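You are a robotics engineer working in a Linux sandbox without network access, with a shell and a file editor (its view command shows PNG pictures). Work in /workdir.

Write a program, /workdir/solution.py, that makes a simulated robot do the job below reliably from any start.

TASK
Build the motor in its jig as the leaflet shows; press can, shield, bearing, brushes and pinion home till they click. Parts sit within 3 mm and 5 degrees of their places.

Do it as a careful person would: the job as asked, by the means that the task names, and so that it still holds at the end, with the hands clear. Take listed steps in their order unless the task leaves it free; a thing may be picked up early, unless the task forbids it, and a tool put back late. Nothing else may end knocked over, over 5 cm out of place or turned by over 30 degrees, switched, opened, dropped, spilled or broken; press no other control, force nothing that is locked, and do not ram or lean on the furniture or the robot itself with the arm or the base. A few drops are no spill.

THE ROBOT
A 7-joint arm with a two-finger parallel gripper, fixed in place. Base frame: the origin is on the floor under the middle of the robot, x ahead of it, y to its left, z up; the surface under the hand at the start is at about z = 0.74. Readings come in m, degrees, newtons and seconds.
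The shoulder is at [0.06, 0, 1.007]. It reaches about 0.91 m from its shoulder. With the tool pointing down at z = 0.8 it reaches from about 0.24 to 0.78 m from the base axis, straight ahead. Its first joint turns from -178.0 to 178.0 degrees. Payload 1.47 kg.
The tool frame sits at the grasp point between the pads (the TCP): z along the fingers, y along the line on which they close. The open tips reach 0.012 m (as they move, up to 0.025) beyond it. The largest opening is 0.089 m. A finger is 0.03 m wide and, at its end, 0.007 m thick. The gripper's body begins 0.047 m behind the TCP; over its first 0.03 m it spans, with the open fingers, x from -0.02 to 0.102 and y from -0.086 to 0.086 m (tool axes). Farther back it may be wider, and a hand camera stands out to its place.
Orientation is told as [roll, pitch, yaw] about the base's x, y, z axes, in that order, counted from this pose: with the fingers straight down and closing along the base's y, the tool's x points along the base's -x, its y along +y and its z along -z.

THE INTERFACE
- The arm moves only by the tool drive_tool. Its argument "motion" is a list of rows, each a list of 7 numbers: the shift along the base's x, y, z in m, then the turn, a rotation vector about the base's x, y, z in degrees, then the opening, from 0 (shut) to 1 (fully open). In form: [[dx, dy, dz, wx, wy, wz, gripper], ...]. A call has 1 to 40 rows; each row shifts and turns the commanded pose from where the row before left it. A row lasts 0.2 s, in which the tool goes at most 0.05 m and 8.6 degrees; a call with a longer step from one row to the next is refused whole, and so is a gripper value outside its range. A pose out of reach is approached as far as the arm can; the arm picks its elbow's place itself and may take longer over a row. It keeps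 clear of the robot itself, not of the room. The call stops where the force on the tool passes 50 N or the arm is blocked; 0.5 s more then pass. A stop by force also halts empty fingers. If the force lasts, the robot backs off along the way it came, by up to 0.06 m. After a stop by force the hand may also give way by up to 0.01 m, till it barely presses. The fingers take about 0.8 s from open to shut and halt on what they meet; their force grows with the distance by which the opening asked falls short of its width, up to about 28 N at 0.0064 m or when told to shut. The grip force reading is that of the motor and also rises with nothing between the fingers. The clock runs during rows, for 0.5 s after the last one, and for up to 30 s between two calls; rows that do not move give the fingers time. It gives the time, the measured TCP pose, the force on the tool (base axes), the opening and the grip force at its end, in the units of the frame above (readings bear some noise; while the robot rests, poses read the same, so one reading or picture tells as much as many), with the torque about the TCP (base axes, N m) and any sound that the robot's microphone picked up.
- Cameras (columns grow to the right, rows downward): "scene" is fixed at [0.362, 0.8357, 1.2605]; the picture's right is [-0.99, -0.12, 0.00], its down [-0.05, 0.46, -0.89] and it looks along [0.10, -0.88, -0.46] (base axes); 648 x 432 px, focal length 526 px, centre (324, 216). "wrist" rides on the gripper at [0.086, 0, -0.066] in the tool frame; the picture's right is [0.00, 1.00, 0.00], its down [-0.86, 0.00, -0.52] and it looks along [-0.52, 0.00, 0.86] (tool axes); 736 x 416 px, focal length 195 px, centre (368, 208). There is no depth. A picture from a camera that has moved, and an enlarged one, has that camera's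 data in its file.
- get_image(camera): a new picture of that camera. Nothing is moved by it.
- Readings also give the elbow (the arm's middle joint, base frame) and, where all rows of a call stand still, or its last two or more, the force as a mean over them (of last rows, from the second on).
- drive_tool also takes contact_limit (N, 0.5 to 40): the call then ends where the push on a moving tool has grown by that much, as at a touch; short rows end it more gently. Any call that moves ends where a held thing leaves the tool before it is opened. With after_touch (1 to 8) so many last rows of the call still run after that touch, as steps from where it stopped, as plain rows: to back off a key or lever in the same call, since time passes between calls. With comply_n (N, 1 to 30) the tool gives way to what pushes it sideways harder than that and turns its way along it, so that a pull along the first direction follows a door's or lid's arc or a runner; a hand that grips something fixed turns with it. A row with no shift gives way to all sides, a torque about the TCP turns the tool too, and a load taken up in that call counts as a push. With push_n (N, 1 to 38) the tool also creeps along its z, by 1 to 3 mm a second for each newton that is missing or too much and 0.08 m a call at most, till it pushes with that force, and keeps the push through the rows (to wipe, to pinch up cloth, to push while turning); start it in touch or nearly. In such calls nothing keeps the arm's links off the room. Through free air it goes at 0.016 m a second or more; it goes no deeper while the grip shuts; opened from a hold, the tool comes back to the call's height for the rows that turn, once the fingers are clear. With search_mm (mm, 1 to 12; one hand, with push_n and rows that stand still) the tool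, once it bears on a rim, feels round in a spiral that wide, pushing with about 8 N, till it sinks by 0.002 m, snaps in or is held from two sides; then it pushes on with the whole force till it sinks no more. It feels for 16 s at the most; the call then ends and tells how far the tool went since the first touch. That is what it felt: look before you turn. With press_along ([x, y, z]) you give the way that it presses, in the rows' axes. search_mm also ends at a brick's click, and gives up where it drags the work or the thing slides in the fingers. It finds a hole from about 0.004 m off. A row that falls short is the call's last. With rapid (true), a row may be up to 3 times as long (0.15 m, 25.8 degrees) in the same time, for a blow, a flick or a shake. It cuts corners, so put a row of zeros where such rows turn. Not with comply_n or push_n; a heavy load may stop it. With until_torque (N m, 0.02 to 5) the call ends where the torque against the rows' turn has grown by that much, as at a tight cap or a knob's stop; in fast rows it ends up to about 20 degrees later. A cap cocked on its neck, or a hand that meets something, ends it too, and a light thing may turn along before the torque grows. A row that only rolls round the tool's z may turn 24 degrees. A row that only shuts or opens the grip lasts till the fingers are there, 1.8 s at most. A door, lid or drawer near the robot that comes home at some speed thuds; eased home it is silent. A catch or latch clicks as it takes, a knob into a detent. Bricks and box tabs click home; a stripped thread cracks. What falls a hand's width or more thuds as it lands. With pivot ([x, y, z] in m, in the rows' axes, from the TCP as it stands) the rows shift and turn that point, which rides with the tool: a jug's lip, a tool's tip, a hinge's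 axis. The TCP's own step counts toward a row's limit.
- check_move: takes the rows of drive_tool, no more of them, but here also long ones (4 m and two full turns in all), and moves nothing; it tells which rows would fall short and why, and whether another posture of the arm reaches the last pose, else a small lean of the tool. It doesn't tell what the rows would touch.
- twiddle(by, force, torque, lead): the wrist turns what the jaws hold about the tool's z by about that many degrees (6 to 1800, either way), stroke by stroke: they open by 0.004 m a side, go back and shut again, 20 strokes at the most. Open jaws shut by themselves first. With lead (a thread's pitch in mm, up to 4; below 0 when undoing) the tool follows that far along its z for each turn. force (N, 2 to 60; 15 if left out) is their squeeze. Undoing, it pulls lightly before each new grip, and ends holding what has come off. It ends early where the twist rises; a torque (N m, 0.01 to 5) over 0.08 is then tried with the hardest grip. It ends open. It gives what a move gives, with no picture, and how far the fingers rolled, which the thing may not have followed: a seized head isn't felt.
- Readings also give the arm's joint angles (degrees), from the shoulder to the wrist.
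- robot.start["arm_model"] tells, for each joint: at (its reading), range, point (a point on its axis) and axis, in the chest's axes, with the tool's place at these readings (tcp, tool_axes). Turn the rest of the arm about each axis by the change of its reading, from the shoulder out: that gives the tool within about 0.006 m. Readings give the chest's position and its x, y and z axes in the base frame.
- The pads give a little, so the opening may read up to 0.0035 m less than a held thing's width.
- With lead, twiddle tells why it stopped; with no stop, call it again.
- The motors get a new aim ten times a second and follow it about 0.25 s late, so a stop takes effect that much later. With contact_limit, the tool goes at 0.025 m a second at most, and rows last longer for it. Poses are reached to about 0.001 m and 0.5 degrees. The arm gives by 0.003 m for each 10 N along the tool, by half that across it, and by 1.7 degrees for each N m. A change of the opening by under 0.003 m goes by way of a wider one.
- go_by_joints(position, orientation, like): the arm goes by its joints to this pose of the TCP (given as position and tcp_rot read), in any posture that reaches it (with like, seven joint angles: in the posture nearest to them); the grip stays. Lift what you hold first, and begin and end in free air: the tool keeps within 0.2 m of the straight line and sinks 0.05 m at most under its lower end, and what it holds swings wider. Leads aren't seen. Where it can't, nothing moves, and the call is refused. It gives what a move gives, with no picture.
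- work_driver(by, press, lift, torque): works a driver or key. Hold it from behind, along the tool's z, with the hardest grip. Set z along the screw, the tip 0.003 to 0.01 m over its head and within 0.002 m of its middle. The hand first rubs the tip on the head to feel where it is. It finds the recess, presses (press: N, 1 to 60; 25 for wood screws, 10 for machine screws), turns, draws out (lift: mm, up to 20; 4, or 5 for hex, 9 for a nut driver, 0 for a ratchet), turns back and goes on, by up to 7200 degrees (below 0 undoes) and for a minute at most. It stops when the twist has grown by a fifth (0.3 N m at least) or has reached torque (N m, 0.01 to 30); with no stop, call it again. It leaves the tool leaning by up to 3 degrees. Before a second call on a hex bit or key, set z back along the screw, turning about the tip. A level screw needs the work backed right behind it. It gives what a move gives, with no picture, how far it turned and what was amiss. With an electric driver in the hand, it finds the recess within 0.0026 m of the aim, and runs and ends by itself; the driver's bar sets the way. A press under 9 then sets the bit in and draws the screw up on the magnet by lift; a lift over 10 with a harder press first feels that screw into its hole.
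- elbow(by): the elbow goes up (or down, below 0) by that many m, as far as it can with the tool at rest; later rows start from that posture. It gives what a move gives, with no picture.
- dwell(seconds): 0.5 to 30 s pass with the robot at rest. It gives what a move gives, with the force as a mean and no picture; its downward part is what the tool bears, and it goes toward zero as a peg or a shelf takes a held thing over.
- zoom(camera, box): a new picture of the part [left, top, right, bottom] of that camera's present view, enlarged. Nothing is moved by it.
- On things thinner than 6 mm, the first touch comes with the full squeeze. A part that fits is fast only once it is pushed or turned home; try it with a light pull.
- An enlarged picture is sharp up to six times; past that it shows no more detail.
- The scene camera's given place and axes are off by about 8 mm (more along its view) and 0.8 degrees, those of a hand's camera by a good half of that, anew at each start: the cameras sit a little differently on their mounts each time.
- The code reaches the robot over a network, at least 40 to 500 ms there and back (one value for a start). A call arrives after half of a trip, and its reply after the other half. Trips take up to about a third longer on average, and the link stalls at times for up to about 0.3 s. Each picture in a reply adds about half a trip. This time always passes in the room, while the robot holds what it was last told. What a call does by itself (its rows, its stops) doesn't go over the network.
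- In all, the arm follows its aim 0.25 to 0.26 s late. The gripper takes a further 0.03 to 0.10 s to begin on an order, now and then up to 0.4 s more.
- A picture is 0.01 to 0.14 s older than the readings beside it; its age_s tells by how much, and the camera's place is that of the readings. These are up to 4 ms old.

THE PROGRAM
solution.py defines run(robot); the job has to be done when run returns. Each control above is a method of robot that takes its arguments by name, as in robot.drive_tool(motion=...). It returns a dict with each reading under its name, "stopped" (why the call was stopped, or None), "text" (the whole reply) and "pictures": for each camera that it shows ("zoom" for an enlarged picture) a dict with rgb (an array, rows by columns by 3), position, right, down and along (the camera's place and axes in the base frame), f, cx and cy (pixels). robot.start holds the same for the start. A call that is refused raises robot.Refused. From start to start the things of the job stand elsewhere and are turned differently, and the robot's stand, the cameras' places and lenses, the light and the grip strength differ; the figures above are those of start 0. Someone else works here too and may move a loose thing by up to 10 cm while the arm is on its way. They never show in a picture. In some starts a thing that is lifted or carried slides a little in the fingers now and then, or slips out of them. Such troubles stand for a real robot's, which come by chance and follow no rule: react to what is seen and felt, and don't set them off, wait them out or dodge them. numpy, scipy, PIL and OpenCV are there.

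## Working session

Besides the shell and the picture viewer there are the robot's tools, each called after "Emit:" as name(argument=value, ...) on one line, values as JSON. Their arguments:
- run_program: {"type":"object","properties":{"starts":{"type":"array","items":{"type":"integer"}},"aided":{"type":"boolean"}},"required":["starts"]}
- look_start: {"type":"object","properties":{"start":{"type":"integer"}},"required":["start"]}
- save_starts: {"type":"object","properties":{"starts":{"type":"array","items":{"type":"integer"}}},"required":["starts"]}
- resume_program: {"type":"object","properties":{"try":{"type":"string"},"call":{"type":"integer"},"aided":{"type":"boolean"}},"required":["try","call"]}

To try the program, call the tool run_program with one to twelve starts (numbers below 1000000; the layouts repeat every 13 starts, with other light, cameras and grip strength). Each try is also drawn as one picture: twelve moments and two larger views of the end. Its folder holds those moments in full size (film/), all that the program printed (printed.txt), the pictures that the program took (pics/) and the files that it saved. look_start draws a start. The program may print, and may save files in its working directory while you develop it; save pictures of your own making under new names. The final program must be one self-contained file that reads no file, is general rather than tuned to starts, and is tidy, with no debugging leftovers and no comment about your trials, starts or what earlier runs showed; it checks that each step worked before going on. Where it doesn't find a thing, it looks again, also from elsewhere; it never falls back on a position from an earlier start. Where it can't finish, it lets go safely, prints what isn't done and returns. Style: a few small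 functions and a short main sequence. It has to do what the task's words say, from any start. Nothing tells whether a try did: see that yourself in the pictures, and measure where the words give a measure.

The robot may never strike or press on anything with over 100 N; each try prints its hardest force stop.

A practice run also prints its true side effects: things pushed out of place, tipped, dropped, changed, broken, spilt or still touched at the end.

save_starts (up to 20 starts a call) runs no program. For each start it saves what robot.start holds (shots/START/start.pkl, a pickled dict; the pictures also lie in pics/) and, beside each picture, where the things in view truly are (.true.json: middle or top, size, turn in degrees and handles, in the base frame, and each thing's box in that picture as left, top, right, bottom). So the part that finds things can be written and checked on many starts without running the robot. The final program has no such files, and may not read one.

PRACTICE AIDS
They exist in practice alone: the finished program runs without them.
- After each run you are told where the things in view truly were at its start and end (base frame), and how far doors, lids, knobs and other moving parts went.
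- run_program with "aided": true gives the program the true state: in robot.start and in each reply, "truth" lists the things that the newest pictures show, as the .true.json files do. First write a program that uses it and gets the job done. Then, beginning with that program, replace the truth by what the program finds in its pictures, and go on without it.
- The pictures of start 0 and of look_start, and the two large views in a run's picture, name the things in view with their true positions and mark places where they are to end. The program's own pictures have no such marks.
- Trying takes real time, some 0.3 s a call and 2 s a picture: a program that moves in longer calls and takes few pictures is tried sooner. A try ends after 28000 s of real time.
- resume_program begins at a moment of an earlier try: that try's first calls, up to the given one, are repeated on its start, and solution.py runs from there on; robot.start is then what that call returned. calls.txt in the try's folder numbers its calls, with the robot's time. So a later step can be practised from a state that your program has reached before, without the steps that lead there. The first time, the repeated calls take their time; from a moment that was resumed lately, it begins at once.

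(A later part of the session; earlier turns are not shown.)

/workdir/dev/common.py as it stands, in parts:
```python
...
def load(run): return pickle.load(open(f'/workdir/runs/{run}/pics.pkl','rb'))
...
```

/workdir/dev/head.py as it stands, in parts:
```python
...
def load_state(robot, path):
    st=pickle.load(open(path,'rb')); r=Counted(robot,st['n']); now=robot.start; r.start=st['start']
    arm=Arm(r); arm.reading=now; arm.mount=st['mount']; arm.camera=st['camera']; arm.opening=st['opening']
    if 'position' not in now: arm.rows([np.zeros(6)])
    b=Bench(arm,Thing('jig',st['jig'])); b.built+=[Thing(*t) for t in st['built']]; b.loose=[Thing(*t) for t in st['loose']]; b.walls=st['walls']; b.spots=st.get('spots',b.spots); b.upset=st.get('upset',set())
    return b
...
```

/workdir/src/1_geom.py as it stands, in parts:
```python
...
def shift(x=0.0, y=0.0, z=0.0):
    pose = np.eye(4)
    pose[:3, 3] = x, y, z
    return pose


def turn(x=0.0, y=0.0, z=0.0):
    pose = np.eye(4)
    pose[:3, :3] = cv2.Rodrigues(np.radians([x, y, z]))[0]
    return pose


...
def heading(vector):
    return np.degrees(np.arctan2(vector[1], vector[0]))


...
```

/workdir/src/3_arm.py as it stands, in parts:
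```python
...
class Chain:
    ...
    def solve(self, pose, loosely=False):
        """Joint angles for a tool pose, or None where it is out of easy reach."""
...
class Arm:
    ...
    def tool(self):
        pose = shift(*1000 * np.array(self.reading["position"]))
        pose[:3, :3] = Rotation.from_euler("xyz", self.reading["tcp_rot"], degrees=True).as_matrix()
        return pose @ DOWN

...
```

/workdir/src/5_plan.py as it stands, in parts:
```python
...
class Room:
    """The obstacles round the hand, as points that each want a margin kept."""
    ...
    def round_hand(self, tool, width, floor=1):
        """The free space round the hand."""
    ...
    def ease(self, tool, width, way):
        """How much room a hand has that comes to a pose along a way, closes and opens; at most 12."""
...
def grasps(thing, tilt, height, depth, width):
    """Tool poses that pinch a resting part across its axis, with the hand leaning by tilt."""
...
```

```bash
cd /workdir; cat src/7_build.py src/9_run.py; cat dev/head.py dev/tail_full.py dev/summ.py dev/common.py dev/show.py
```

```text
# ---------------------------------------------------------------- building

ORDER = ("cap", "armature", "brush", "brush", "can", "spacer", "shield", "bearing", "pinion")
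CLICKING = ("brush", "can", "shield", "bearing", "pinion")
# Each part's height in the jig, the turn that leaves it as good, and the length of its way in.
SEATS = {"cap": (20, 180, 15), "armature": (22.4, 15, 44), "can": (54.2, 360, 105),
         "spacer": (112.4, 15, 46), "shield": (109.4, 90, 50), "bearing": (122.4, 15, 37),
         "pinion": (138.2, 30, 21)}
TILTS = {"armature": (45, 40, 50), "brush": (12,)}
# The push on a held part, and how near its seat it must be to stay there by itself.
PUSHES = {"brush": (13, 4)}
# How the fingertips press on a part: their tilt, place on its axis, depth below that, and opening.
TAMPS = {"cap": (0, 41, 1, 40), "armature": (0, 131, 1, 0), "brush": (12, -15.5, 7.3, 0),
         "can": (0, 61, 1, 48), "spacer": (0, 10.5, 1, 11), "shield": (0, 20, 1, 18),
         "bearing": (0, 12, 1, 13), "pinion": (0, 17, 1, 6)}


def seats(bench, name):
    """The poses in which the part is home, and the way out from there."""
    front = bench.jig.pose @ turn(z=-90)
    if name == "brush":
        pose = front @ turn(z=180 * bench.spare("brush")) @ shift(45.9, 0, 42.6) @ turn(y=-90)
        return [pose @ turn(z=angle) for angle in range(0, 360, 90)], -20 * pose[:3, 2]
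    height, period, way = SEATS[name]
    return [front @ shift(z=height) @ turn(z=angle) for angle in range(0, 360, period)], way * UP


def plan_fitting(bench, thing, *left_out):
    poses, way = seats(bench, thing.name)
    return plan(bench, thing, lambda hold: poses, way, TILTS.get(thing.name, (0, 15, 30, 45)), left_out)


def make_way(bench, thing):
    """Move a part that cannot be fitted from where it lies, or else what is in its way."""
    if move_aside(bench, thing, lambda moved: plan_fitting(bench, moved, thing)):
        return
    others = [other for other in bench.loose if other is not thing and other.name in ORDER]
    others.sort(key=lambda other: (not plan_fitting(bench, thing, other),
                                   min(norm(other.middle - near.middle) for near in (thing, bench.jig))))
    if not any(move_aside(bench, other) for other in others[:3]):
        raise Trouble(f"there is no way to take the {thing.name} to its place")


def in_seat(bench, name):
    """From an overview, the part if it sits loosely in its place, in a list."""
    guesses = [Thing(name, pose) for pose in seats(bench, name)[0]]
    view, way = bench.arm.look(guesses[0].skin, 15), np.abs(seats(bench, name)[1])
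    slack = (*0.7 + 5 * way / norm(way), 2, 2, 10)
    part, fit = locate(guesses, [view], slack, 8, bench.built)
    keep(view, [part], "seat")
    debug("in seat", name, round(fit, 2), gap(guesses[0].pose, part.pose))
    return [part] if fit > least_fit(name) + 0.15 else []


def find(bench, name):
    """The parts of this name that are not built in, sought where last seen and then all over."""
    for _ in range(2):
        places = [thing.middle for thing in bench.lost + bench.loose if thing.name == name]
        bench.lost = []
        for place in places + bench.spots:
            found = [thing for thing in bench.survey(place) if thing.name == name]
            if not found and norm((place - bench.jig.middle)[:2]) < 90:
                found = in_seat(bench, name) or [one for one in bench.survey_jig() if one.name == name]
            if found:
                return found
        bench.upset.add(name)
    raise Trouble(f"the {name} was not found")


def push(arm, home, out, force, feel=False):
    """Push inward till the force is met, feeling round a rim if asked; returns how far from home."""
    if feel:
        arm.rows([np.zeros(6)] * 5, push_n=force, search_mm=4, press_along=(-out).tolist())
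    elif not arm.drive(shift(*12 * out) @ home, pace=3, rest=0, contact_limit=6):
        arm.drive(shift(*-8 * out) @ home, pace=1, contact_limit=force)
    debug("push", force, feel, gap(home, arm.tool), arm.reading["wrist_force"])
    return gap(home, arm.tool)[:3] @ out


def tamp(bench, part):
    """Press a part that sits in its place home with the fingertips, and gauge that it is."""
    arm, room, way = bench.arm, Room(bench), seats(bench, part.name)[1]
    tilt, height, depth, width = TAMPS[part.name]
    home = max(grasps(part, tilt, height, depth, width),
               key=lambda tool: min(room.ease(tool, width, way), 8) - twist(tool) / 30)
    out = way / norm(way)
    arm.grip(width)
    travel(bench, shift(*way + 8 * out) @ home)
    for force in 15, 22, 30:
        arm.settle(shift(*way + 8 * out) @ home)
        short = push(arm, home, out, force)
        arm.drive(shift(*way + 8 * out) @ home, pace=10)
        if abs(short) < 2 and (arm.clicked or part.name not in CLICKING):
            return bench.built.append(part)
        if short < -2:
            break
    raise Trouble(f"the {part.name} could not be pressed home")


def insert(bench, seat):
    """Take the held part to its seat and press it home."""
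    arm, held = bench.arm, bench.held
    way, (force, engaged) = seats(bench, held.name)[1], PUSHES.get(held.name, (8, 7))
    out = way / norm(way)
    travel(bench, shift(*way + 15 * UP) @ seat @ inv(held.pose))
    for _ in range(3):
        sight(bench)
        home = seat @ inv(held.pose)
        arm.drive(shift(*way) @ home)
        arm.settle(shift(*way) @ home)
        debug("hover", gap(shift(*way) @ home, arm.tool))
        for feel in False, True, True:
            short = push(arm, home, out, force + 4 * feel, feel)
            if not gripping(arm, held.name):
                raise Trouble(f"the {held.name} slipped out of the fingers")
            if short < engaged or arm.clicked:
                part = release(bench, way).at(seat)
                if abs(short) < 2 and (arm.clicked or held.name not in CLICKING):
                    return bench.built.append(part)
                bench.lose(part)
                return tamp(bench, part)
        arm.drive(shift(*way) @ home, pace=3, contact_limit=12)
    raise Trouble(f"the {held.name} does not go in")


def attempt(bench, name):
    """Fit a part, or clear the way for it."""
    things = find(bench, name)
    if things[0] not in bench.loose:
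        return tamp(bench, things[0].at(min(seats(bench, name)[0], key=lambda seat: norm(seat - things[0].pose))))
    for thing in things:
        if name in ("cap", "can"):
            study(bench, thing)
        if move := plan_fitting(bench, thing):
            take(bench, thing, move[0])
            return insert(bench, move[1])
    return make_way(bench, things[0])


def fit_part(bench, name):
    count, bench.arm.clicked = len(bench.built), False
    for _ in range(8):
        try:
            attempt(bench, name)
        except Trouble as trouble:
            print(trouble)
            debug("TROUBLE", trouble, bench.arm.tool[:3, 3])
            let_go(bench)
        if len(bench.built) > count:
            return
    raise Trouble(f"the {name} could not be fitted")


def map_bench(arm):
    bench = Bench(arm, calibrate(arm))
    for spot in bench.spots[:4]:
        bench.survey(spot)
    if bench.missing(bench.loose):
        bench.survey(bench.jig.middle)
        bench.survey_jig()
    return bench


def run(robot):
    arm, left = Arm(robot), list(ORDER)
    try:
        bench = map_bench(arm)
        while left:
            fit_part(bench, left[0])
            left.pop(0)
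    except Trouble as trouble:
        print(f"{trouble}; not fitted: {', '.join(left)}")
    arm.rise(WORK_AREA[2] + 260)


import pickle, time
np.set_printoptions(suppress=True, precision=2, linewidth=200)
KEPT = []
def debug(*a):
    with open('log.txt','a') as f: print(*a,file=f)
def keep(v, things, name):
    KEPT.append(dict(name=name, rgb=v.rgb, f=v.f, cx=v.centre[0]+.5, cy=v.centre[1]+.5, position=v.given[:3,3]/1000, right=v.given[:3,0], down=v.given[:3,1], along=v.given[:3,2], tool=v.tool, width=v.width, mount=inv(v.given)@v.pose, things=[(t.name,t.pose) for t in things]))
def dump():
    pickle.dump(KEPT, open('pics.pkl','wb'))
class Counted:
    def __init__(s, robot, n=0): s.r=robot; s.n=n; s.start=robot.start; s.Refused=robot.Refused
    def __getattr__(s, k):
        if k in('r','n'): raise AttributeError(k)
        def f(**a):
            out=getattr(s.r,k)(**a); s.n+=1
            if out.get('stopped'): debug(f'   [{s.n}] STOP',out['stopped'][:150])
            if out.get('heard'): debug(f'   [{s.n}] HEARD',out['heard'])
            with open('texts.txt','a') as f: print(s.n,k,repr(out.get('text','')),file=f)
            return out
        return f
def save_state(b, tag):
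    r=b.arm.robot
    st=dict(n=r.n,jig=b.jig.pose,built=[(t.name,t.pose) for t in b.built[1:]],loose=[(t.name,t.pose) for t in b.loose],walls=b.walls,mount=b.arm.mount,camera=b.arm.camera,start=r.start,opening=b.arm.opening,spots=b.spots,upset=b.upset)
    pickle.dump(st,open(f'state_{r.n}.pkl','wb')); debug('STATE',tag,r.n,'t',b.arm.reading['clock'],'cpu',round(time.process_time()))
def load_state(robot, path):
    st=pickle.load(open(path,'rb')); r=Counted(robot,st['n']); now=robot.start; r.start=st['start']
    arm=Arm(r); arm.reading=now; arm.mount=st['mount']; arm.camera=st['camera']; arm.opening=st['opening']
    if 'position' not in now: arm.rows([np.zeros(6)])
    b=Bench(arm,Thing('jig',st['jig'])); b.built+=[Thing(*t) for t in st['built']]; b.loose=[Thing(*t) for t in st['loose']]; b.walls=st['walls']; b.spots=st.get('spots',b.spots); b.upset=st.get('upset',set())
    return b
def F(arm): return np.array(arm.reading['wrist_force'])

_run,_attempt,_map=run,attempt,map_bench
def attempt(b,name):
    save_state(b,name); return _attempt(b,name)
def map_bench(arm):
    b=_map(arm); debug('jig',gap(np.eye(4),b.jig.pose)); debug('loose',[(t.name,*t.middle.round().astype(int).tolist()) for t in b.loose]); return b
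def run(robot):
    try: _run(Counted(robot))
    finally: dump(); debug('END cpu',round(time.process_time()))
import sys,re,glob
# summ.py runprefix...: one line of events per run
for pre in sys.argv[1:]:
  for d in sorted(glob.glob(f'/workdir/runs/{pre}*'),key=lambda d:(d.split('/')[-1][:3],int(d.split('start')[-1]))):
    out=[]
    try: L=open(d+'/log.txt').read().split('\n')
    except: continue
    for l in L:
        w=l.replace('[',' ').replace(']',' ').split()
        if not w: continue
        if w[0]=='STATE': out.append(f'| {w[1]}@{w[2]}')
        elif w[0]=='grip' and w[4]!='0' and w[1] not in('brush',): out.append('t'+w[4])
        elif w[0]=='push': 
            v=list(map(float,w[3:6])); s=max(v,key=abs) if 0 else (v[2] if 'brush' not in [o for o in out if o.startswith('|')][-1] else v[1])
            out.append(('F' if w[2]=='True' else 'T' if w[1] in('15','22','30') else 'p')+f'{s:.1f}')
        elif 'HEARD' in l: out.append('*'+l.split('HEARD ')[1].replace(', ','+'))
        elif w[0]=='TROUBLE': out.append('!!'+l[8:].split('[')[0][:70]+str(list(map(lambda x:round(float(x)),w[-3:]))))
        elif w[0]=='move': out.append('MOVE:'+w[2])
        elif w[0]=='sight':
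            v=list(map(float,w[3:9])); u=list(map(float,w[10:16])); use=u if float(w[9])>float(w[2])+.08 else v
            if max(map(abs,use))>2: out.append('slid'+str([round(x,1) for x in use]))
        elif w[0]=='in': out.append('seat?'+w[3])
        elif w[0]=='END': out.append(l)
    print(d.split('/')[-1],' '.join(out)); print()
import pickle,glob,numpy as np,sys,time
src=''.join(open(f).read() for f in sorted(glob.glob('/workdir/src/[1-9]_*.py')))
src+=open("/workdir/dev/head.py").read()
exec(compile(src,'/workdir/solution.py','exec'))
from PIL import Image
np.set_printoptions(suppress=True,precision=2,linewidth=200)
def mkview(q,mount=None): return View(q,q.get('mount',np.eye(4)) if mount is None else mount,q['tool'],q['width'])
def overlay(v,things,k=2,blockers=None,crop=None):
    im=cv2.resize(v.rgb,None,fx=k,fy=k,interpolation=cv2.INTER_CUBIC); allp=[]
    for t in things:
        bl=[b for b in (things if blockers is None else blockers) if b is not t]
        p,n=v.edges(t,bl)
        if len(p)==0: continue
        px=(v.project(carry(t.pose,p))+.5)*k-.5; su=v.support(t,bl); allp.append(px)
        for q,s in zip(px,su): cv2.circle(im,(int(q[0]*16),int(q[1]*16)),20,(0,255,0) if s>.4 else (255,255,0) if s>0 else (255,0,255),-1,cv2.LINE_AA,4)
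    if crop and allp:
        a=np.vstack(allp); lo=(a.min(0)-crop).clip(0).astype(int); hi=(a.max(0)+crop).astype(int); im=im[lo[1]:hi[1],lo[0]:hi[0]]
    return im
def sheet(ims,cols=3,w=500,h=None,path='/tmp/a.png'):
    h=h or int(w*416/736); out=[]
    for im in ims:
        f=min(w/im.shape[1],h/im.shape[0]); im=cv2.resize(im,None,fx=f,fy=f,interpolation=cv2.INTER_AREA if f<1 else cv2.INTER_CUBIC)[:h,:w]
        c=np.zeros((h,w,3),np.uint8); c[:im.shape[0],:im.shape[1]]=im; out.append(c)
    while len(out)%cols: out.append(out[0]*0)
    Image.fromarray(np.vstack([np.hstack(out[i:i+cols]) for i in range(0,len(out),cols)])).save(path)
def load(run): return pickle.load(open(f'/workdir/runs/{run}/pics.pkl','rb'))
def things(q): return [Thing(n,p) for n,p in q['things']]
exec(open('/workdir/dev/common.py').read())
# show.py run names(comma) [first] [count] [cols]
run=sys.argv[1]; names=sys.argv[2].split(','); a=int(sys.argv[3]) if len(sys.argv)>3 else 0; n=int(sys.argv[4]) if len(sys.argv)>4 else 12
cols=int(sys.argv[5]) if len(sys.argv)>5 else 3
Q=[q for q in load(run) if q['name'] in names]; print(len(Q)); Q=Q[a:][:n]
sheet([overlay(mkview(q),things(q),2) for q in Q],cols,1500//cols,int(1500//cols*.66))
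```

View /workdir/start0/pics/000_scene.png

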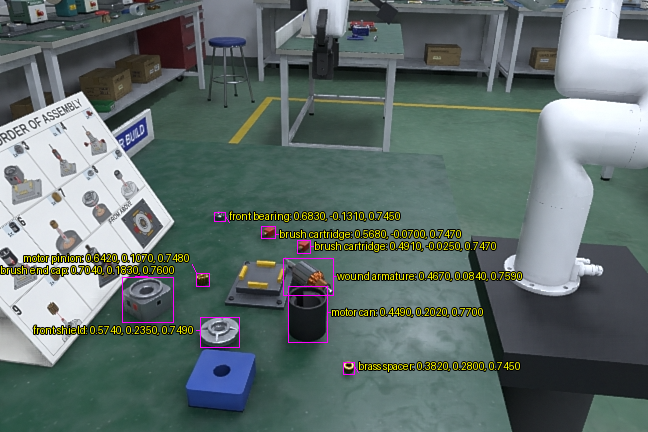

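```bash
cd /workdir; python3 dev/summ.py 021 019; ls runs/021_start19 runs/021_start19/film | head -50; nproc; free -g
```

```text
021_start13 | cap@44 p0.6 | armature@65 MOVE:armature t15 | armature@82 !!the armature is no longer where it was [406, -148, 827] | armature@90 t40 p0.0 | brush@111 *snap p0.3 | brush@134 *snap p-1.9 | can@159 *snap p-0.1 | spacer@178 t15 p-0.6 | shield@198 p1.4 *snap T-0.5 | bearing@230 *snap p-0.2 | pinion@254 *snap p-0.6 END cpu 31

021_start14 | cap@44 p0.0 | armature@67 t45 p-0.1 | brush@85 *snap p0.8 | brush@107 *snap p-0.7 | can@126 !!the can is no longer where it was [424, 68, 869] | can@135 slid[0.5, 0.1, -3.5, 0.2, -0.5, 0.3] *snap p0.1 | spacer@157 t15 p-0.7 | shield@175 !!a move was stopped in row 8: the held thing left the tool; the command[626, 121, 892] | shield@192 MOVE:pinion !!a move was stopped in row 14: the held thing left the tool; the comman[544, -20, 842] | shield@207 MOVE:pinion | shield@224 MOVE:bearing | shield@240 MOVE:pinion | shield@258 MOVE:pinion | shield@274 MOVE:pinion | shield@290 MOVE:pinion END cpu 308

021_start15 | cap@47 p0.4 | armature@72 t45 p16.8 F-0.6 | brush@95 *snap p0.3 | brush@119 *snap p-0.7 | can@144 *snap p-0.4 | spacer@164 t15 p-0.7 | shield@187 t15 *snap+pop p-0.3 T-1.1 T-0.9 T-1.1 !!the shield could not be pressed home [588, 151, 944] | shield@224 seat?0.82 T-0.8 T-1.0 T-0.9 !!the shield could not be pressed home [589, 150, 946] | shield@249 seat?0.82 T-0.8 T-0.8 T-0.9 !!the shield could not be pressed home [589, 150, 945] | shield@284 seat?0.82 T-0.8 T-1.0 T-0.9 !!the shield could not be pressed home [590, 149, 945] | shield@321 seat?0.83 T-1.0 T-1.1 T-0.9 !!the shield could not be pressed home [590, 150, 945] | shield@356 seat?0.83 T-0.9 T-1.0 T-1.0 !!the shield could not be pressed home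 [590, 150, 946] | shield@394 seat?0.82 T-1.2 T-0.9 T-0.9 !!the shield could not be pressed home [589, 150, 944] | shield@431 seat?0.81 T-0.8 T-1.0 T-0.9 !!the shield could not be pressed home [589, 149, 944] END cpu 28

021_start16 | cap@45 p0.3 | armature@67 MOVE:armature | armature@86 t40 p-0.5 | brush@106 *snap p1.0 | brush@125 *snap p-1.4 | can@146 t15 *snap p0.2 | spacer@166 t15 p-0.2 | shield@190 !!the shield is not in the fingers [573, -111, 767] | shield@203 p2.0 *snap+pop T0.7 T0.5 T0.3 !!the shield could not be pressed home [589, 150, 940] | shield@239 seat?0.82 T0.5 T0.7 T0.7 !!the shield could not be pressed home [589, 149, 943] | shield@263 seat?0.82 T0.7 T0.8 T0.5 !!the shield could not be pressed home [590, 150, 941] | shield@295 seat?0.83 T0.5 T0.6 T0.6 !!the shield could not be pressed home [590, 150, 942] | shield@329 seat?0.82 T0.6 T0.5 T0.6 !!the shield could not be pressed home [589, 149, 943] | shield@360 seat?0.83 T0.6 T0.6 T0.6 !!the shield could not be pressed home [591, 149, 942] | shield@389 seat?0.82 T0.3 T0.3 T0.6 !!the shield could not be pressed home [590, 150, 941] END cpu 33

021_start17 | cap@45 p0.3 | armature@65 t45 p-0.3 | brush@89 *snap p0.2 | brush@109 *snap p-1.0 | can@131 *snap p-0.1 | spacer@152 t15 p-0.2 | shield@172 *snap+pop p-0.4 T-0.4 T-0.6 T-0.6 !!the shield could not be pressed home [540, 101, 946] | shield@211 seat?0.86 T-0.5 T-0.7 T-0.9 !!the shield could not be pressed home [538, 100, 946] | shield@235 seat?0.85 T-0.7 T-0.5 T-0.8 !!the shield could not be pressed home [539, 100, 945] | shield@268 seat?0.85 T-0.6 T-0.7 T-0.7 !!the shield could not be pressed home [539, 100, 945] | shield@300 seat?0.85 T-0.8 T-0.8 T-0.5 !!the shield could not be pressed home [539, 101, 944] | shield@335 seat?0.86 T-0.7 T-0.6 T-0.4 !!the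 shield could not be pressed home [540, 101, 943] | shield@371 seat?0.85 T-0.6 T-0.8 T-0.6 !!the shield could not be pressed home [539, 102, 944] | shield@406 seat?0.86 T-0.5 T-0.6 T-0.7 !!the shield could not be pressed home [539, 101, 945] END cpu 25

021_start19 | cap@45 p7.0 T0.8 | armature@75 MOVE:bearing | armature@93 MOVE:brush !!a move was stopped in row 40: the held thing left the tool; the comman[405, 478, 842] | armature@111 MOVE:spacer !!the spacer is no longer where it was [420, 285, 794] | armature@120 MOVE:can | armature@138 MOVE:pinion !!a move was stopped in row 29: the held thing left the tool; the comman[364, 301, 810] | armature@157 MOVE:bearing | armature@175 MOVE:bearing | armature@193 MOVE:bearing END cpu 142

019_start1 | cap@47 | armature@73 t45 slid[-2.9, -0.1, -0.8, -0.0, 0.6, -0.0] !!the armature did not go home [554, 149, 879] | armature@113 t45 slid[-0.1, 0.5, -3.0, 0.3, -0.1, -0.0] !!the armature did not go home [553, 163, 882] | armature@156 t45 | brush@181 *snap slid[0.0, -0.0, -0.7, 2.1, -0.0, 0.1] | brush@200 *snap | can@221 *snap | spacer@243 t15 | shield@263 slid[0.3, 0.3, 0.3, 1.0, -3.3, 0.1] !!the shield slipped out of the fingers [540, 152, 927] | shield@286 !!the shield was not found [470, 150, 1046] | shield@359 !!the shield was not found [470, 150, 1046] | shield@431 !!the shield was not found [470, 150, 1046] | shield@503 !!the shield was not found [471, 150, 1045] | shield@580 !!the shield was not found [470, 150, 1046] | shield@657 !!the shield was not found [470, 150, 1045] | shield@734 !!the shield was not found [471, 149, 1046] END cpu 86

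019_start5 | cap@49 MOVE:armature | cap@67 | armature@100 MOVE:armature | armature@119 t40 slid[2.6, 0.9, -6.0, 0.8, -1.3, 0.0] slid[-0.6, 0.1, -3.7, -0.3, 0.1, 0.0] !!the armature did not go home [569, 144, 883] | armature@160 t40 slid[-0.3, 0.0, -3.7, 0.4, 0.4, 0.0] slid[1.2, 0.8, -4.8, 0.3, -1.0, 0.0] slid[-0.9, -0.2, 8.8, -0.4, 0.9, -0.0] | brush@200 *snap | brush@230 *snap | can@253 t15 *snap | spacer@277 t15 | shield@298 slid[0.5, 0.2, -0.1, 0.8, -2.8, 0.0] *snap+pop *snap slid[-0.2, -0.0, 3.3, 0.2, 0.4, 0.2] | bearing@330 *pop+snap | pinion@352 *snap END cpu 62

runs/021_start19:
calls.txt
film
film.png
log.txt
pics
pics.pkl
printed.txt
solution.py
state_111.pkl
state_120.pkl
state_138.pkl
state_157.pkl
state_175.pkl
state_193.pkl
state_45.pkl
state_75.pkl
state_93.pkl
texts.txt

runs/021_start19/film:
00_0s.png
01_20s.png
02_41s.png
03_57s.png
04_81s.png
05_103s.png
06_134s.png
07_181s.png
08_232s.png
09_310s.png
10_409s.png
11_475s.png
2
               total        used        free      shared  buff/cache   available
Mem:               3           0           3           0           0           3
Swap:              0           0           0
```

```bash
cd /workdir; cat runs/021_start19/log.txt | grep -v "  id" | head -60; cat runs/021_start19/printed.txt | tail -30
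```

```text
jig [539.77 300.53 738.9    0.     0.    -0.07]
loose [('brush', 512, 65, 746), ('cap', 650, 271, 759), ('armature', 675, 592, 757), ('shield', 403, 104, 748), ('bearing', 439, 332, 744), ('pinion', 389, 346, 747), ('spacer', 420, 284, 744), ('can', 598, 415, 769), ('brush', 512, 190, 746), ('stand', 541, 536, 755)]
STATE cap 45 t 57.0 cpu 11
confirm cap 0.71 [ 0.13 -0.29 -0.    0.01  0.03  0.11]
study cap 158 [ 96.59 117.02]
confirm cap 0.76 [-1.84  0.   -0.06  0.   -0.05 -0.21]
grip cap 56.2 tilt 0 [-0.15  0.19 -0.23 -0.22  0.33 -0.05]
sight cap 0.68 [ 0.07 -0.08  0.02  0.04 -0.71  0.06] 0.69 [-0.71 -0.08 -0.41  0.04 -0.34  0.04]
hover [-0.24  0.43 -0.04 -0.14 -0.13 -0.21]
   [65] STOP stopped in row 10: the force on the tool changed by as much as was asked; the commanded pose now lies on the row's line, as far along as the tool got
push 8 False [0.46 0.43 6.96 0.06 0.16 0.08] [0.2, -0.3, -2.4]
   [74] STOP stopped in row 21: the force on the tool changed by as much as was asked; the commanded pose now lies on the row's line, as far along as the tool got
push 15 False [-0.27  0.87  0.81 -0.   -0.2  -0.23] [-0.5, -0.3, 1.1]
STATE armature 75 t 112.0 cpu 11
move aside bearing [639.57 125.41 738.9 ]
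confirm bearing 0.74 [-2.18 -0.62 -0.    0.01 -0.03 -0.  ]
grip bearing 22.0 tilt 0 [ 0.21  0.25 -0.27 -0.11  0.01  0.3 ]
   [91] STOP stopped in row 14: the force on the tool changed by as much as was asked; the commanded pose now lies on the row's line, as far along as the tool got
STATE armature 93 t 157.4 cpu 27
move aside brush [365.01 500.74 738.9 ]
confirm brush 0.77 [-1.36  1.24  0.05 -0.03  0.01  0.21]
grip brush 14.5 tilt 0 [-0.46  0.06 -0.13  0.03 -0.01  0.37]
   [109] STOP stopped in row 40: the held thing left the tool; the commanded pose is now the measured one
TROUBLE a move was stopped in row 40: the held thing left the tool; the commanded pose is now the measured one [404.8 478.2 841.7]
STATE armature 111 t 208.2 cpu 44
move aside spacer [365.01 500.74 738.9 ]
confirm spacer 0.06 [-6.83 -0.71 -0.   -0.   -0.   -0.  ]
TROUBLE the spacer is no longer where it was [420.3 285.  793.9]
STATE armature 120 t 237.3 cpu 61
move aside can [365.01 500.74 738.9 ]
confirm can 0.56 [-2.32 -1.34  0.08  0.02 -0.02 -1.15]
grip can 57.0 tilt 0 [ 0.46  0.09  0.44 -0.13  0.3   0.11]
   [136] STOP stopped in row 14: the force on the tool changed by as much as was asked; the commanded pose now lies on the row's line, as far along as the tool got
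STATE armature 138 t 287.2 cpu 79
move aside pinion [364.77 300.74 738.9 ]
confirm pinion 0.73 [-1.86  0.76  0.02 -0.    0.    0.58]
grip pinion 18.8 tilt 0 [-0.19 -0.24  0.27 -0.06 -0.36 -0.11]
   [155] STOP stopped in row 29: the held thing left the tool; the commanded pose is now the measured one
TROUBLE a move was stopped in row 29: the held thing left the tool; the commanded pose is now the measured one [364.  301.1 810.4]
STATE armature 157 t 335.1 cpu 95
move aside bearing [364.77 300.74 738.9 ]
confirm bearing 0.87 [ 0.13  1.41 -0.01 -0.03 -0.   -0.  ]
grip bearing 22.0 tilt 0 [ 0.21 -0.22 -0.36 -0.06 -0.02  0.4 ]
   [173] STOP stopped in row 7: the force on the tool changed by as much as was asked; the commanded pose now lies on the row's line, as far along as the tool got
STATE armature 175 t 386.2 cpu 112
move aside bearing [364.77 300.74 738.9 ]
confirm bearing 0.82 [ 0.59  1.11 -0.03  0.02 -0.03 -0.  ]
grip bearing 22.0 tilt 0 [ 0.23  0.55  0.47 -0.03 -0.11 -0.1 ]
   [191] STOP stopped in row 6: the force on the tool changed by as much as was asked; the commanded pose now lies on the row's line, as far along as the tool got
STATE armature 193 t 429.1 cpu 128
move aside bearing [364.77 300.74 738.9 ]
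confirm bearing 0.81 [ 0.09  0.16 -0.03  0.01 -0.05 -0.  ]
grip bearing 22.1 tilt 0 [-1.28 -0.42  0.2  -0.01 -0.09 -0.  ]
   [211] STOP stopped in row 6: the force on the tool changed by as much as was asked; the commanded pose now lies on the row's line, as far along as the tool got
END cpu 142
a move was stopped in row 40: the held thing left the tool; the commanded pose is now the measured one
the spacer is no longer where it was
a move was stopped in row 29: the held thing left the tool; the commanded pose is now the measured one
the armature could not be fitted; not fitted: armature, brush, brush, can, spacer, shield, bearing, pinion
```

View /workdir/runs/021_start19/film.png

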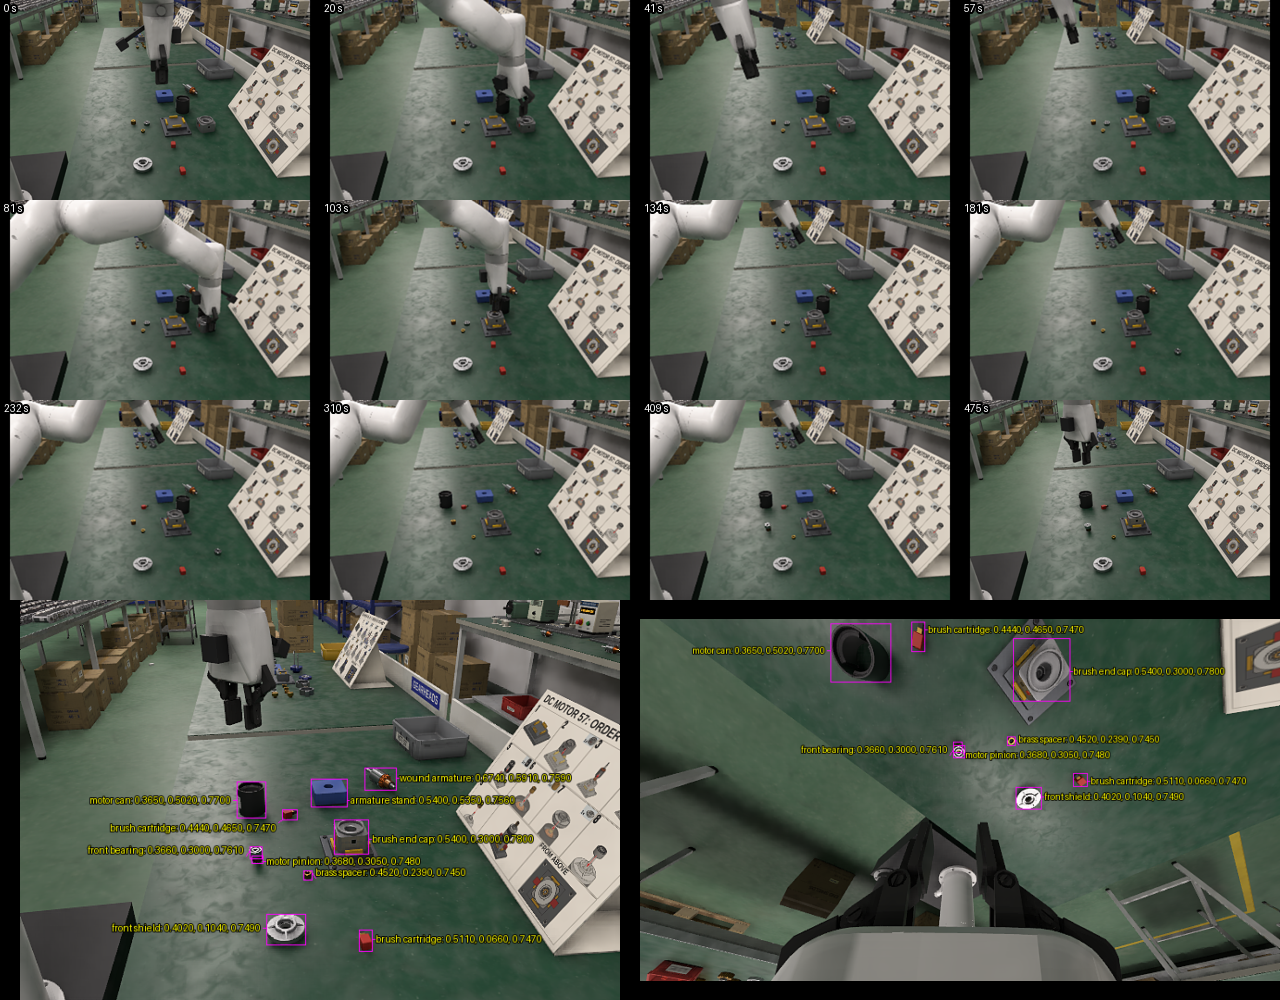

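```bash
cd /workdir; cat > dev/off.py <<'EOF'
exec(open('/workdir/dev/common.py').read())
class Fake:
    Refused=Exception
    def __init__(s,start): s.start=start
def offline(path):
    st=pickle.load(open(path,'rb')); return load_state(Fake(st['start']),path)
EOF
cat > dev/t10.py <<'EOF'
exec(open('/workdir/dev/off.py').read())
b=offline('/workdir/runs/021_start19/state_75.pkl')
a=[t for t in b.loose if t.name=='armature'][0]
print(a.middle,heading(a.pose[:,2]),heading(a.middle-(60,0,0)),len(b.walls),b.walls.min(0) if len(b.walls) else 0,b.walls.max(0) if len(b.walls) else 0)
room=Room(b,a); ch=b.arm.chain
print(b.arm.robot.start['arm_model']['range'], ch.points, ch.tool)
for tilt in (30,40,45,50,55,60):
  for t in grasps(a,tilt,66,15.5,37.2):
    j=ch.solve(t,True); j2=ch.solve(shift(z=110)@t,True)
    print(tilt,t[:3,2].round(2),round(room.ease(t,37.2,(0,0,60)),1),np.round(room.round_hand(t,49),1),j if j is None else j.round(),j2 if j2 is None else j2.round())
EOF
python3 dev/t10.py
```

```text
[675.45 591.69 757.45] 107.58150828598345 43.8724569685098 1770 [771.25 -78.45 746.16] [ 878.41  438.92 1008.9 ]
[[-175.0, 175.0], [-116.0, 118.0], [-175.0, 175.0], [-3.0, 181.0], [-175.0, 175.0], [-95.0, 178.0], [-175.0, 175.0]] [[  60.1    0.2 1007.1]
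 [  60.1    0.2 1007.1]
 [  83.6 -130.5 1268.3]
 [ 127.8 -103.7 1277.7]
 [ 405.4  110.1 1255.2]
 [ 405.4  110.1 1255.2]
 [ 461.   162.  1158.2]] [[  -1.     0.     0.   461. ]
 [   0.     1.    -0.   162. ]
 [  -0.    -0.    -1.  1008.4]
 [   0.     0.     0.     1. ]]
30 [-0.15  0.48 -0.87] -1 [ 3.3 25. ] None None
30 [ 0.15 -0.48 -0.87] -1 [ 3.3 25. ] None None
30 [ 0.15 -0.48 -0.87] -1 [ 3.3 25. ] None None
30 [-0.15  0.48 -0.87] -1 [ 3.3 25. ] None None
40 [-0.19  0.61 -0.77] -1.9 [-1.9 25. ] None None
40 [ 0.19 -0.61 -0.77] -1 [ 3.1 25. ] None None
40 [ 0.19 -0.61 -0.77] -1.9 [-1.9 25. ] None None
40 [-0.19  0.61 -0.77] -1 [ 3.1 25. ] None None
45 [-0.21  0.67 -0.71] -12.4 [-12.4  25. ] None None
45 [ 0.21 -0.67 -0.71] -1 [ 3. 25.] None None
45 [ 0.21 -0.67 -0.71] -12.4 [-12.4  25. ] None None
45 [-0.21  0.67 -0.71] -1 [ 3. 25.] None None
50 [-0.23  0.73 -0.64] -22.8 [-22.8  25. ] None None
50 [ 0.23 -0.73 -0.64] -1 [ 2.9 25. ] None None
50 [ 0.23 -0.73 -0.64] -22.8 [-22.8  25. ] None None
50 [-0.23  0.73 -0.64] -1 [ 2.9 25. ] None None
55 [-0.25  0.78 -0.57] -33.0 [-33.  25.] None None
55 [ 0.25 -0.78 -0.57] -1 [ 2.8 25. ] None None
55 [ 0.25 -0.78 -0.57] -33.0 [-33.  25.] None None
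55 [-0.25  0.78 -0.57] -1 [ 2.8 25. ] None None
60 [-0.26  0.83 -0.5 ] -42.9 [-42.9  25. ] None None
60 [ 0.26 -0.83 -0.5 ] -1 [ 2.7 25. ] None None
60 [ 0.26 -0.83 -0.5 ] -42.9 [-42.9  25. ] None None
60 [-0.26  0.83 -0.5 ] -1 [ 2.7 25. ] None None
```

```bash
cd /workdir; python3 - <<'EOF'
import json,glob,numpy as np
for s in range(13):
    f=glob.glob(f'shots/{s}/pics/*scene*.true.json')[0]
    T=json.load(open(f))
    T=T if isinstance(T,list) else T.get('things',T)
    if s==0: print(T[0])
    out=[]
    for t in T:
        p=t.get('middle') or t.get('top'); 
        r=np.hypot(p[0]-.06,p[1])*1000
        if r>700 or 'wound' in t['name']: out.append(f"{t['name'].split()[-1]}({p[0]*1000:.0f},{p[1]*1000:.0f}) r{r:.0f} az{np.degrees(np.arctan2(p[1],p[0]-.06)):.0f} {t.get('turn')}")
    print(s,out)
EOF
```

```text
{'name': 'brush end cap', 'centre': [0.704, 0.183, 0.76], 'size': [0.056, 0.056, 0.04], 'yaw': 150.0, 'tilt': 0, 'foot_top_z': [0.74, 0.78], 'box': [122, 277, 173, 322]}Traceback (most recent call last):
  File "<stdin>", line 10, in <module>
TypeError: 'NoneType' object is not subscriptable
```

```bash
cd /workdir; python3 - <<'EOF'
import json,glob,numpy as np
for s in range(13):
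    f=glob.glob(f'shots/{s}/pics/*scene*.true.json')[0]
    T=json.load(open(f))
    T=T if isinstance(T,list) else T.get('things',T)
    out=[]
    for t in T:
        p=t.get('centre') or t.get('top'); 
        r=np.hypot(p[0]-.06,p[1])*1000
        if r>700 or 'wound' in t['name']: out.append(f"{t['name'].split()[-1]}({p[0]*1000:.0f},{p[1]*1000:.0f}) r{r:.0f} az{np.degrees(np.arctan2(p[1],p[0]-.06)):.0f} y{t.get('yaw')}")
    print(s,out)
EOF
ls shots; python3 - <<'EOF'
import pickle
s=pickle.load(open('/workdir/shots/6/start.pkl','rb'))
print({k:v for k,v in s.items() if k not in('pictures','text','arm_model')})
EOF
```

```text
0 ['armature(467,84) r416 az12 y46.0']
1 ['armature(662,245) r650 az22 y-165.0']
2 ['armature(487,35) r428 az5 y6.0', 'shield(730,261) r719 az21 y-64.0']
3 ['armature(675,189) r643 az17 y-25.0', 'can(738,363) r769 az28 y-126.0']
4 ['armature(412,140) r379 az22 y-166.0']
5 ['armature(593,162) r557 az17 y87.0', 'can(765,144) r720 az12 y72.0']
6 ['armature(674,591) r852 az44 y-162.0', 'stand(540,535) r719 az48 y-90.0']
7 ['armature(590,342) r631 az33 y-43.0', 'can(735,329) r751 az26 y138.0']
8 ['armature(328,356) r446 az53 y-49.0']
9 ['armature(799,411) r846 az29 y-81.0', 'shield(806,135) r758 az10 y-63.0']
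10 ['armature(660,425) r735 az35 y153.0', 'stand(540,535) r719 az48 y-90.0']
11 ['armature(685,473) r784 az37 y-1.0', 'can(685,330) r707 az28 y17.0', 'stand(540,535) r719 az48 y-90.0']
12 ['armature(652,250) r643 az23 y93.0', 'can(712,387) r758 az31 y140.0']
0
1
10
11
12
2
3
4
5
6
7
8
9
{'stopped': None, 'clock': 0.0, 'position': [0.3225, 0.313, 1.0051], 'tcp_rot': [0.0, 0.0, 0.0], 'wrist_force': [-0.8, -0.6, -0.1], 'ft_torque': [-0.02, 0.01, 0.0], 'width': 0.0886, 'grasp_force': 0.0, 'joint angles': [49.0, -13.0, 1.0, 124.4, 0.2, 68.6, -130.2], 'elbow': [0.0474, -0.0101, 1.3026], 'chest position': [-0.0, 0.0001, 1.007], 'chest axes': [[1.0, 0.0, 0.0], [0.0, 1.0, 0.0], [0.0, 0.0, 1.0]]}
```

```bash
cd /workdir; cat > dev/t10.py <<'EOF'
exec(open('/workdir/dev/off.py').read())
b=offline('/workdir/runs/021_start19/state_75.pkl')
a=[t for t in b.loose if t.name=='armature'][0]
room=Room(b,a); ch=b.arm.chain
def span(tool):
    P=tool[:3,3]-ch.points[0]; d=tool[:3,2]; Q=P-246.8*d; n=Q-(Q@d)*d; return norm(Q-76*n/norm(n))
for (h,w,deps) in ((62,37.2,(5,7,9)),(50,37.2,(5,7,9)),(22,20,(4,6,8)),(6,8,(3,5))):
 for dep in deps:
  res=[]
  for tilt in (0,15,30,45,55,65):
   for roll in range(-50,51,5):
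    for t in grasps(a,tilt,h,dep,w):
     t=a.pose@turn(z=roll)@inv(a.pose)@t
     fl=min(room.round_hand(t,w+12)[0],room.round_hand(t,w)[0])
     if fl>0 and span(t)<655: res.append((round(span(t)),tilt,roll,round(room.ease(t,w,(0,0,60)),1),round(min(room.round_hand(t,w+12)),1)))
  print(h,dep,sorted(res)[:8])
EOF
python3 dev/t10.py
```

```text
62 5 [(649, 30, -25, -1, np.float64(0.8)), (649, 30, -25, -1, np.float64(0.8)), (650, 45, -25, -1, np.float64(0.6))]
62 7 []
62 9 []
50 5 [(645, 30, -25, np.float64(9.7), np.float64(0.8)), (645, 30, -25, np.float64(9.7), np.float64(0.8)), (646, 45, -25, np.float64(11.7), np.float64(0.6)), (654, 55, -25, -1, np.float64(0.4)), (655, 15, -25, -1, np.float64(0.9)), (655, 15, -25, -1, np.float64(0.9))]
50 7 []
50 9 []
22 4 [(607, 15, -40, np.float64(5.5), np.float64(0.0)), (607, 15, -40, np.float64(5.5), np.float64(0.0)), (611, 30, -35, np.float64(7.0), np.float64(1.4)), (611, 30, -35, np.float64(7.0), np.float64(1.4)), (617, 15, -35, np.float64(11.8), np.float64(1.4)), (617, 15, -35, np.float64(11.8), np.float64(1.4)), (617, 45, -35, np.float64(-4.8), np.float64(-8.5)), (622, 30, -30, 12, np.float64(2.9))]
22 6 [(623, 30, -30, 12, np.float64(1.2)), (623, 30, -30, 12, np.float64(1.2)), (628, 45, -30, np.float64(-2.3), np.float64(-5.9)), (629, 15, -30, 12, np.float64(1.2)), (629, 15, -30, 12, np.float64(1.2)), (635, 30, -25, 12, np.float64(2.7)), (635, 30, -25, 12, np.float64(2.7)), (638, 45, -25, np.float64(0.6), np.float64(0.6))]
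22 8 [(636, 30, -25, 12, np.float64(0.9)), (636, 30, -25, 12, np.float64(0.9)), (639, 45, -25, np.float64(0.2), np.float64(0.2)), (643, 15, -25, 12, np.float64(1.0)), (643, 15, -25, 12, np.float64(1.0)), (649, 55, -25, np.float64(-2.5), np.float64(-2.5)), (650, 30, -20, -1, np.float64(2.5)), (650, 30, -20, -1, np.float64(2.5))]
6 3 [(590, 30, -45, np.float64(-10.9), np.float64(-10.9)), (590, 30, -45, np.float64(-10.9), np.float64(-10.9)), (594, 15, -45, np.float64(-1.0), np.float64(-1.0)), (594, 15, -45, np.float64(-1.0), np.float64(-1.0)), (597, 30, -40, np.float64(-4.1), np.float64(-5.5)), (597, 30, -40, np.float64(-4.1), np.float64(-5.5)), (600, 0, -50, np.float64(-3.4), np.float64(-3.4)), (600, 0, -50, np.float64(-3.4), np.float64(-3.4))]
6 5 [(591, 30, -45, np.float64(-11.5), np.float64(-11.5)), (591, 30, -45, np.float64(-11.5), np.float64(-11.5)), (594, 15, -45, np.float64(-3.5), np.float64(-3.5)), (594, 15, -45, np.float64(-3.5), np.float64(-3.5)), (598, 30, -40, np.float64(-4.2), np.float64(-7.5)), (598, 30, -40, np.float64(-4.2), np.float64(-7.5)), (601, 15, -40, np.float64(4.8), np.float64(2.6)), (601, 15, -40, np.float64(4.8), np.float64(2.6))]
```

```bash
cd /workdir; grep -h -B4 -A8 "not in the fingers" runs/021_start16/log.txt | cut -c1-200; grep -h "^grip" runs/019*/log.txt runs/021*/log.txt | awk '{a[$2]=a[$2]" "$3} END{for(k in a) print k,a[k]}'; grep -h "left the tool" runs/021*/texts.txt | head -1 | cut -c1-1200
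```

```text
push 8 False [-0.04 -0.03 -0.24  0.02  0.02  0.  ] [0.4, 0.1, 0.8]
STATE shield 190 t 343.6 cpu 26
confirm shield 0.81 [-1.24  0.1   0.06  0.    0.01 -0.19]
grip shield 0.0 tilt 0 [-0.39  0.07  0.13 -0.29  0.01  0.35]
TROUBLE the shield is not in the fingers [ 572.7 -110.6  766.6]
STATE shield 203 t 363.9 cpu 27
  id shield 0 0.89 None 0.84 62
confirm shield 0.82 [-0.86  0.28  0.1   0.01  0.02 -0.16]
grip shield 56.7 tilt 0 [-0.02  0.03 -0.2  -0.16  0.25 -0.1 ]
sight shield 0.67 [-0.14  0.12  0.15  0.03 -0.02  0.04] 0.68 [-0.29  0.07  0.02 -0.    0.11  0.02]
hover [ 0.24 -0.57  0.26  0.24 -0.04  0.14]
   [222] STOP stopped in row 17: the force on the tool changed by as much as was asked; the commanded pose now lies on the row's line, as far along as the tool got
push 8 False [-0.56 -0.17  1.96 -0.3   0.02  0.14] [-1.4, -0.6, 0.5]
can  56.7 56.8 56.6 57.2 56.6 56.8 56.8 57.0
pinion  19.0 18.2 18.7 18.5 18.6 18.7 18.7 18.9 18.8
spacer  13.8 13.6 14.1 14.1 13.9 13.7 13.7
cap  56.1 56.2 56.1 55.9 56.0 56.2 56.0 56.2
shield  56.8 56.8 56.4 56.6 56.9 0.0 56.7 56.8
armature  37.4 37.0 36.4 36.5 35.7 36.6 36.4 36.8 36.3 37.5 36.9 37.0 37.2 37.2
bearing  21.9 21.8 21.9 22.0 22.0 22.0 22.1
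brush  15.1 15.1 15.3 15.0 15.2 14.9 15.2 14.9 15.2 15.0 15.2 15.3 14.8 15.1 14.5
190 drive_tool "clock: 336.7\nposition: [0.6264, 0.1206, 0.8915]\ntcp_rot: [0.1, 0.6, 165.7]\nwrist_force: [-1.0, 0.2, 1.4]\nft_torque: [-0.01, -0.04, 0.01]\nwidth: 0.0\ngrasp_force: 21.9\njoint angles: [12.4, 24.5, -0.3, 97.3, -0.2, 57.8, 26.5]\nelbow: [0.2275, 0.0392, 1.251]\njoints allow a turn about the tool's z of: [160.0, -230.0]\nchest position: [-0.0001, -0.0001, 1.007]\nchest axes: [[1.0, 0.0, 0.0001], [0.0, 1.0, 0.0], [-0.0001, 0.0, 1.0]]\nstopped in row 8: the held thing left the tool; the commanded pose is now the measured one"
```

```bash
cd /workdir; python3 - <<'EOF'
exec(open('/workdir/dev/common.py').read())
Q=load('021_start16')
for q in Q:
    if q['name'] in('confirm','id') and q['things'] and q['things'][0][0]=='shield': print(q['name'],q['things'][0][1][:3,3])
EOF
awk '$1>=194 && $1<=202' runs/021_start16/texts.txt | sed 's/\\njoint angles.*chest axes[^n]*n/ /' | cut -c1-330
```

```text
id [ 574.33 -110.77  739.06]
confirm [ 573.09 -110.67  739.12]
id [ 624.37 -149.21  739.05]
confirm [ 623.51 -148.93  739.16]
194 zoom '1.73 times; it has an f, cx and cy of its own'
195 drive_tool "clock: 350.8\nposition: [0.5051, -0.1109, 1.0451]\ntcp_rot: [0.0, 13.0, -179.9]\nwrist_force: [-0.8, -0.4, 0.2]\nmean force: [-0.11, -0.13, -0.02]\nft_torque: [0.05, 0.01, -0.02]\nwidth: 0.0694\ngrasp_force: 0.1\njoint angles: [-14.0, -13.8, -1.3, 122.2, 3.7, 59.1, -17.0]\nelbow: [0.0427, 0.0043, 1.3054]\njoints 
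196 drive_tool "clock: 354.2\nposition: [0.5751, -0.109, 0.802]\ntcp_rot: [0.0, 0.2, 132.0]\nwrist_force: [-0.8, 0.3, 0.6]\nmean force: [0.27, 0.17, -0.34]\nft_torque: [-0.01, 0.02, -0.01]\nwidth: 0.0694\ngrasp_force: 0.1\njoint angles: [-10.7, 23.6, -1.3, 115.1, 0.6, 41.1, 35.7]\nelbow: [0.2242, -0.0335, 1.2533]\njoints allow a
197 zoom '4.04 times; it has an f, cx and cy of its own'
198 drive_tool "clock: 355.7\nposition: [0.5726, -0.1108, 0.8039]\ntcp_rot: [0.0, 0.2, 131.5]\nwrist_force: [0.0, -0.6, 0.1]\nmean force: [-0.24, 0.25, 0.4]\nft_torque: [0.01, 0.0, 0.0]\nwidth: 0.0694\ngrasp_force: 0.2\njoint angles: [-10.8, 23.1, -1.4, 115.5, 0.7, 41.2, 35.9]\nelbow: [0.2212, -0.0331, 1.2566]\njoints allow a tu
199 drive_tool "clock: 358.3\nposition: [0.5721, -0.1128, 0.7668]\ntcp_rot: [-0.1, -0.2, 131.5]\nwrist_force: [0.2, 0.5, 0.3]\nmean force: [-0.09, -0.27, 0.22]\nft_torque: [-0.01, 0.03, -0.01]\nwidth: 0.0694\ngrasp_force: 0.1\njoint angles: [-11.2, 27.6, -1.3, 115.8, 1.3, 36.8, 35.1]\nelbow: [0.2388, -0.036, 1.2419]\njoints allo
200 drive_tool "clock: 359.5\nposition: [0.574, -0.1103, 0.7671]\ntcp_rot: [-0.1, -0.2, 131.5]\nwrist_force: [-0.2, -0.1, 0.2]\nmean force: [0.13, -0.12, 0.1]\nft_torque: [0.03, -0.03, 0.01]\nwidth: 0.0694\ngrasp_force: 0.1\njoint angles: [-10.9, 27.8, -1.3, 115.5, 1.3, 36.9, 35.4]\nelbow: [0.2388, -0.0373, 1.2417]\njoints allow
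201 drive_tool "clock: 360.7\nposition: [0.5727, -0.1107, 0.7666]\ntcp_rot: [0.2, 0.2, 132.0]\nwrist_force: [0.7, -0.1, -0.3]\nmean force: [0.01, 0.19, 0.0]\nft_torque: [0.02, 0.0, -0.01]\nwidth: 0.0694\ngrasp_force: 0.0\njoint angles: [-10.6, 27.5, -1.5, 116.0, 0.7, 36.4, 35.4]\nelbow: [0.2418, -0.0342, 1.2445]\njoints allow a 
202 drive_tool "clock: 362.3\nposition: [0.5727, -0.1106, 0.7666]\ntcp_rot: [0.2, 0.2, 132.0]\nwrist_force: [0.4, -0.7, -0.3]\nmean force: [-0.19, -0.16, 0.1]\nft_torque: [-0.01, 0.01, -0.01]\nwidth: 0.0\ngrasp_force: 17.9\njoint angles: [-10.6, 27.5, -1.5, 116.0, 0.7, 36.4, 35.4]\nelbow: [0.2418, -0.0342, 1.2445]\njoints allow 
```

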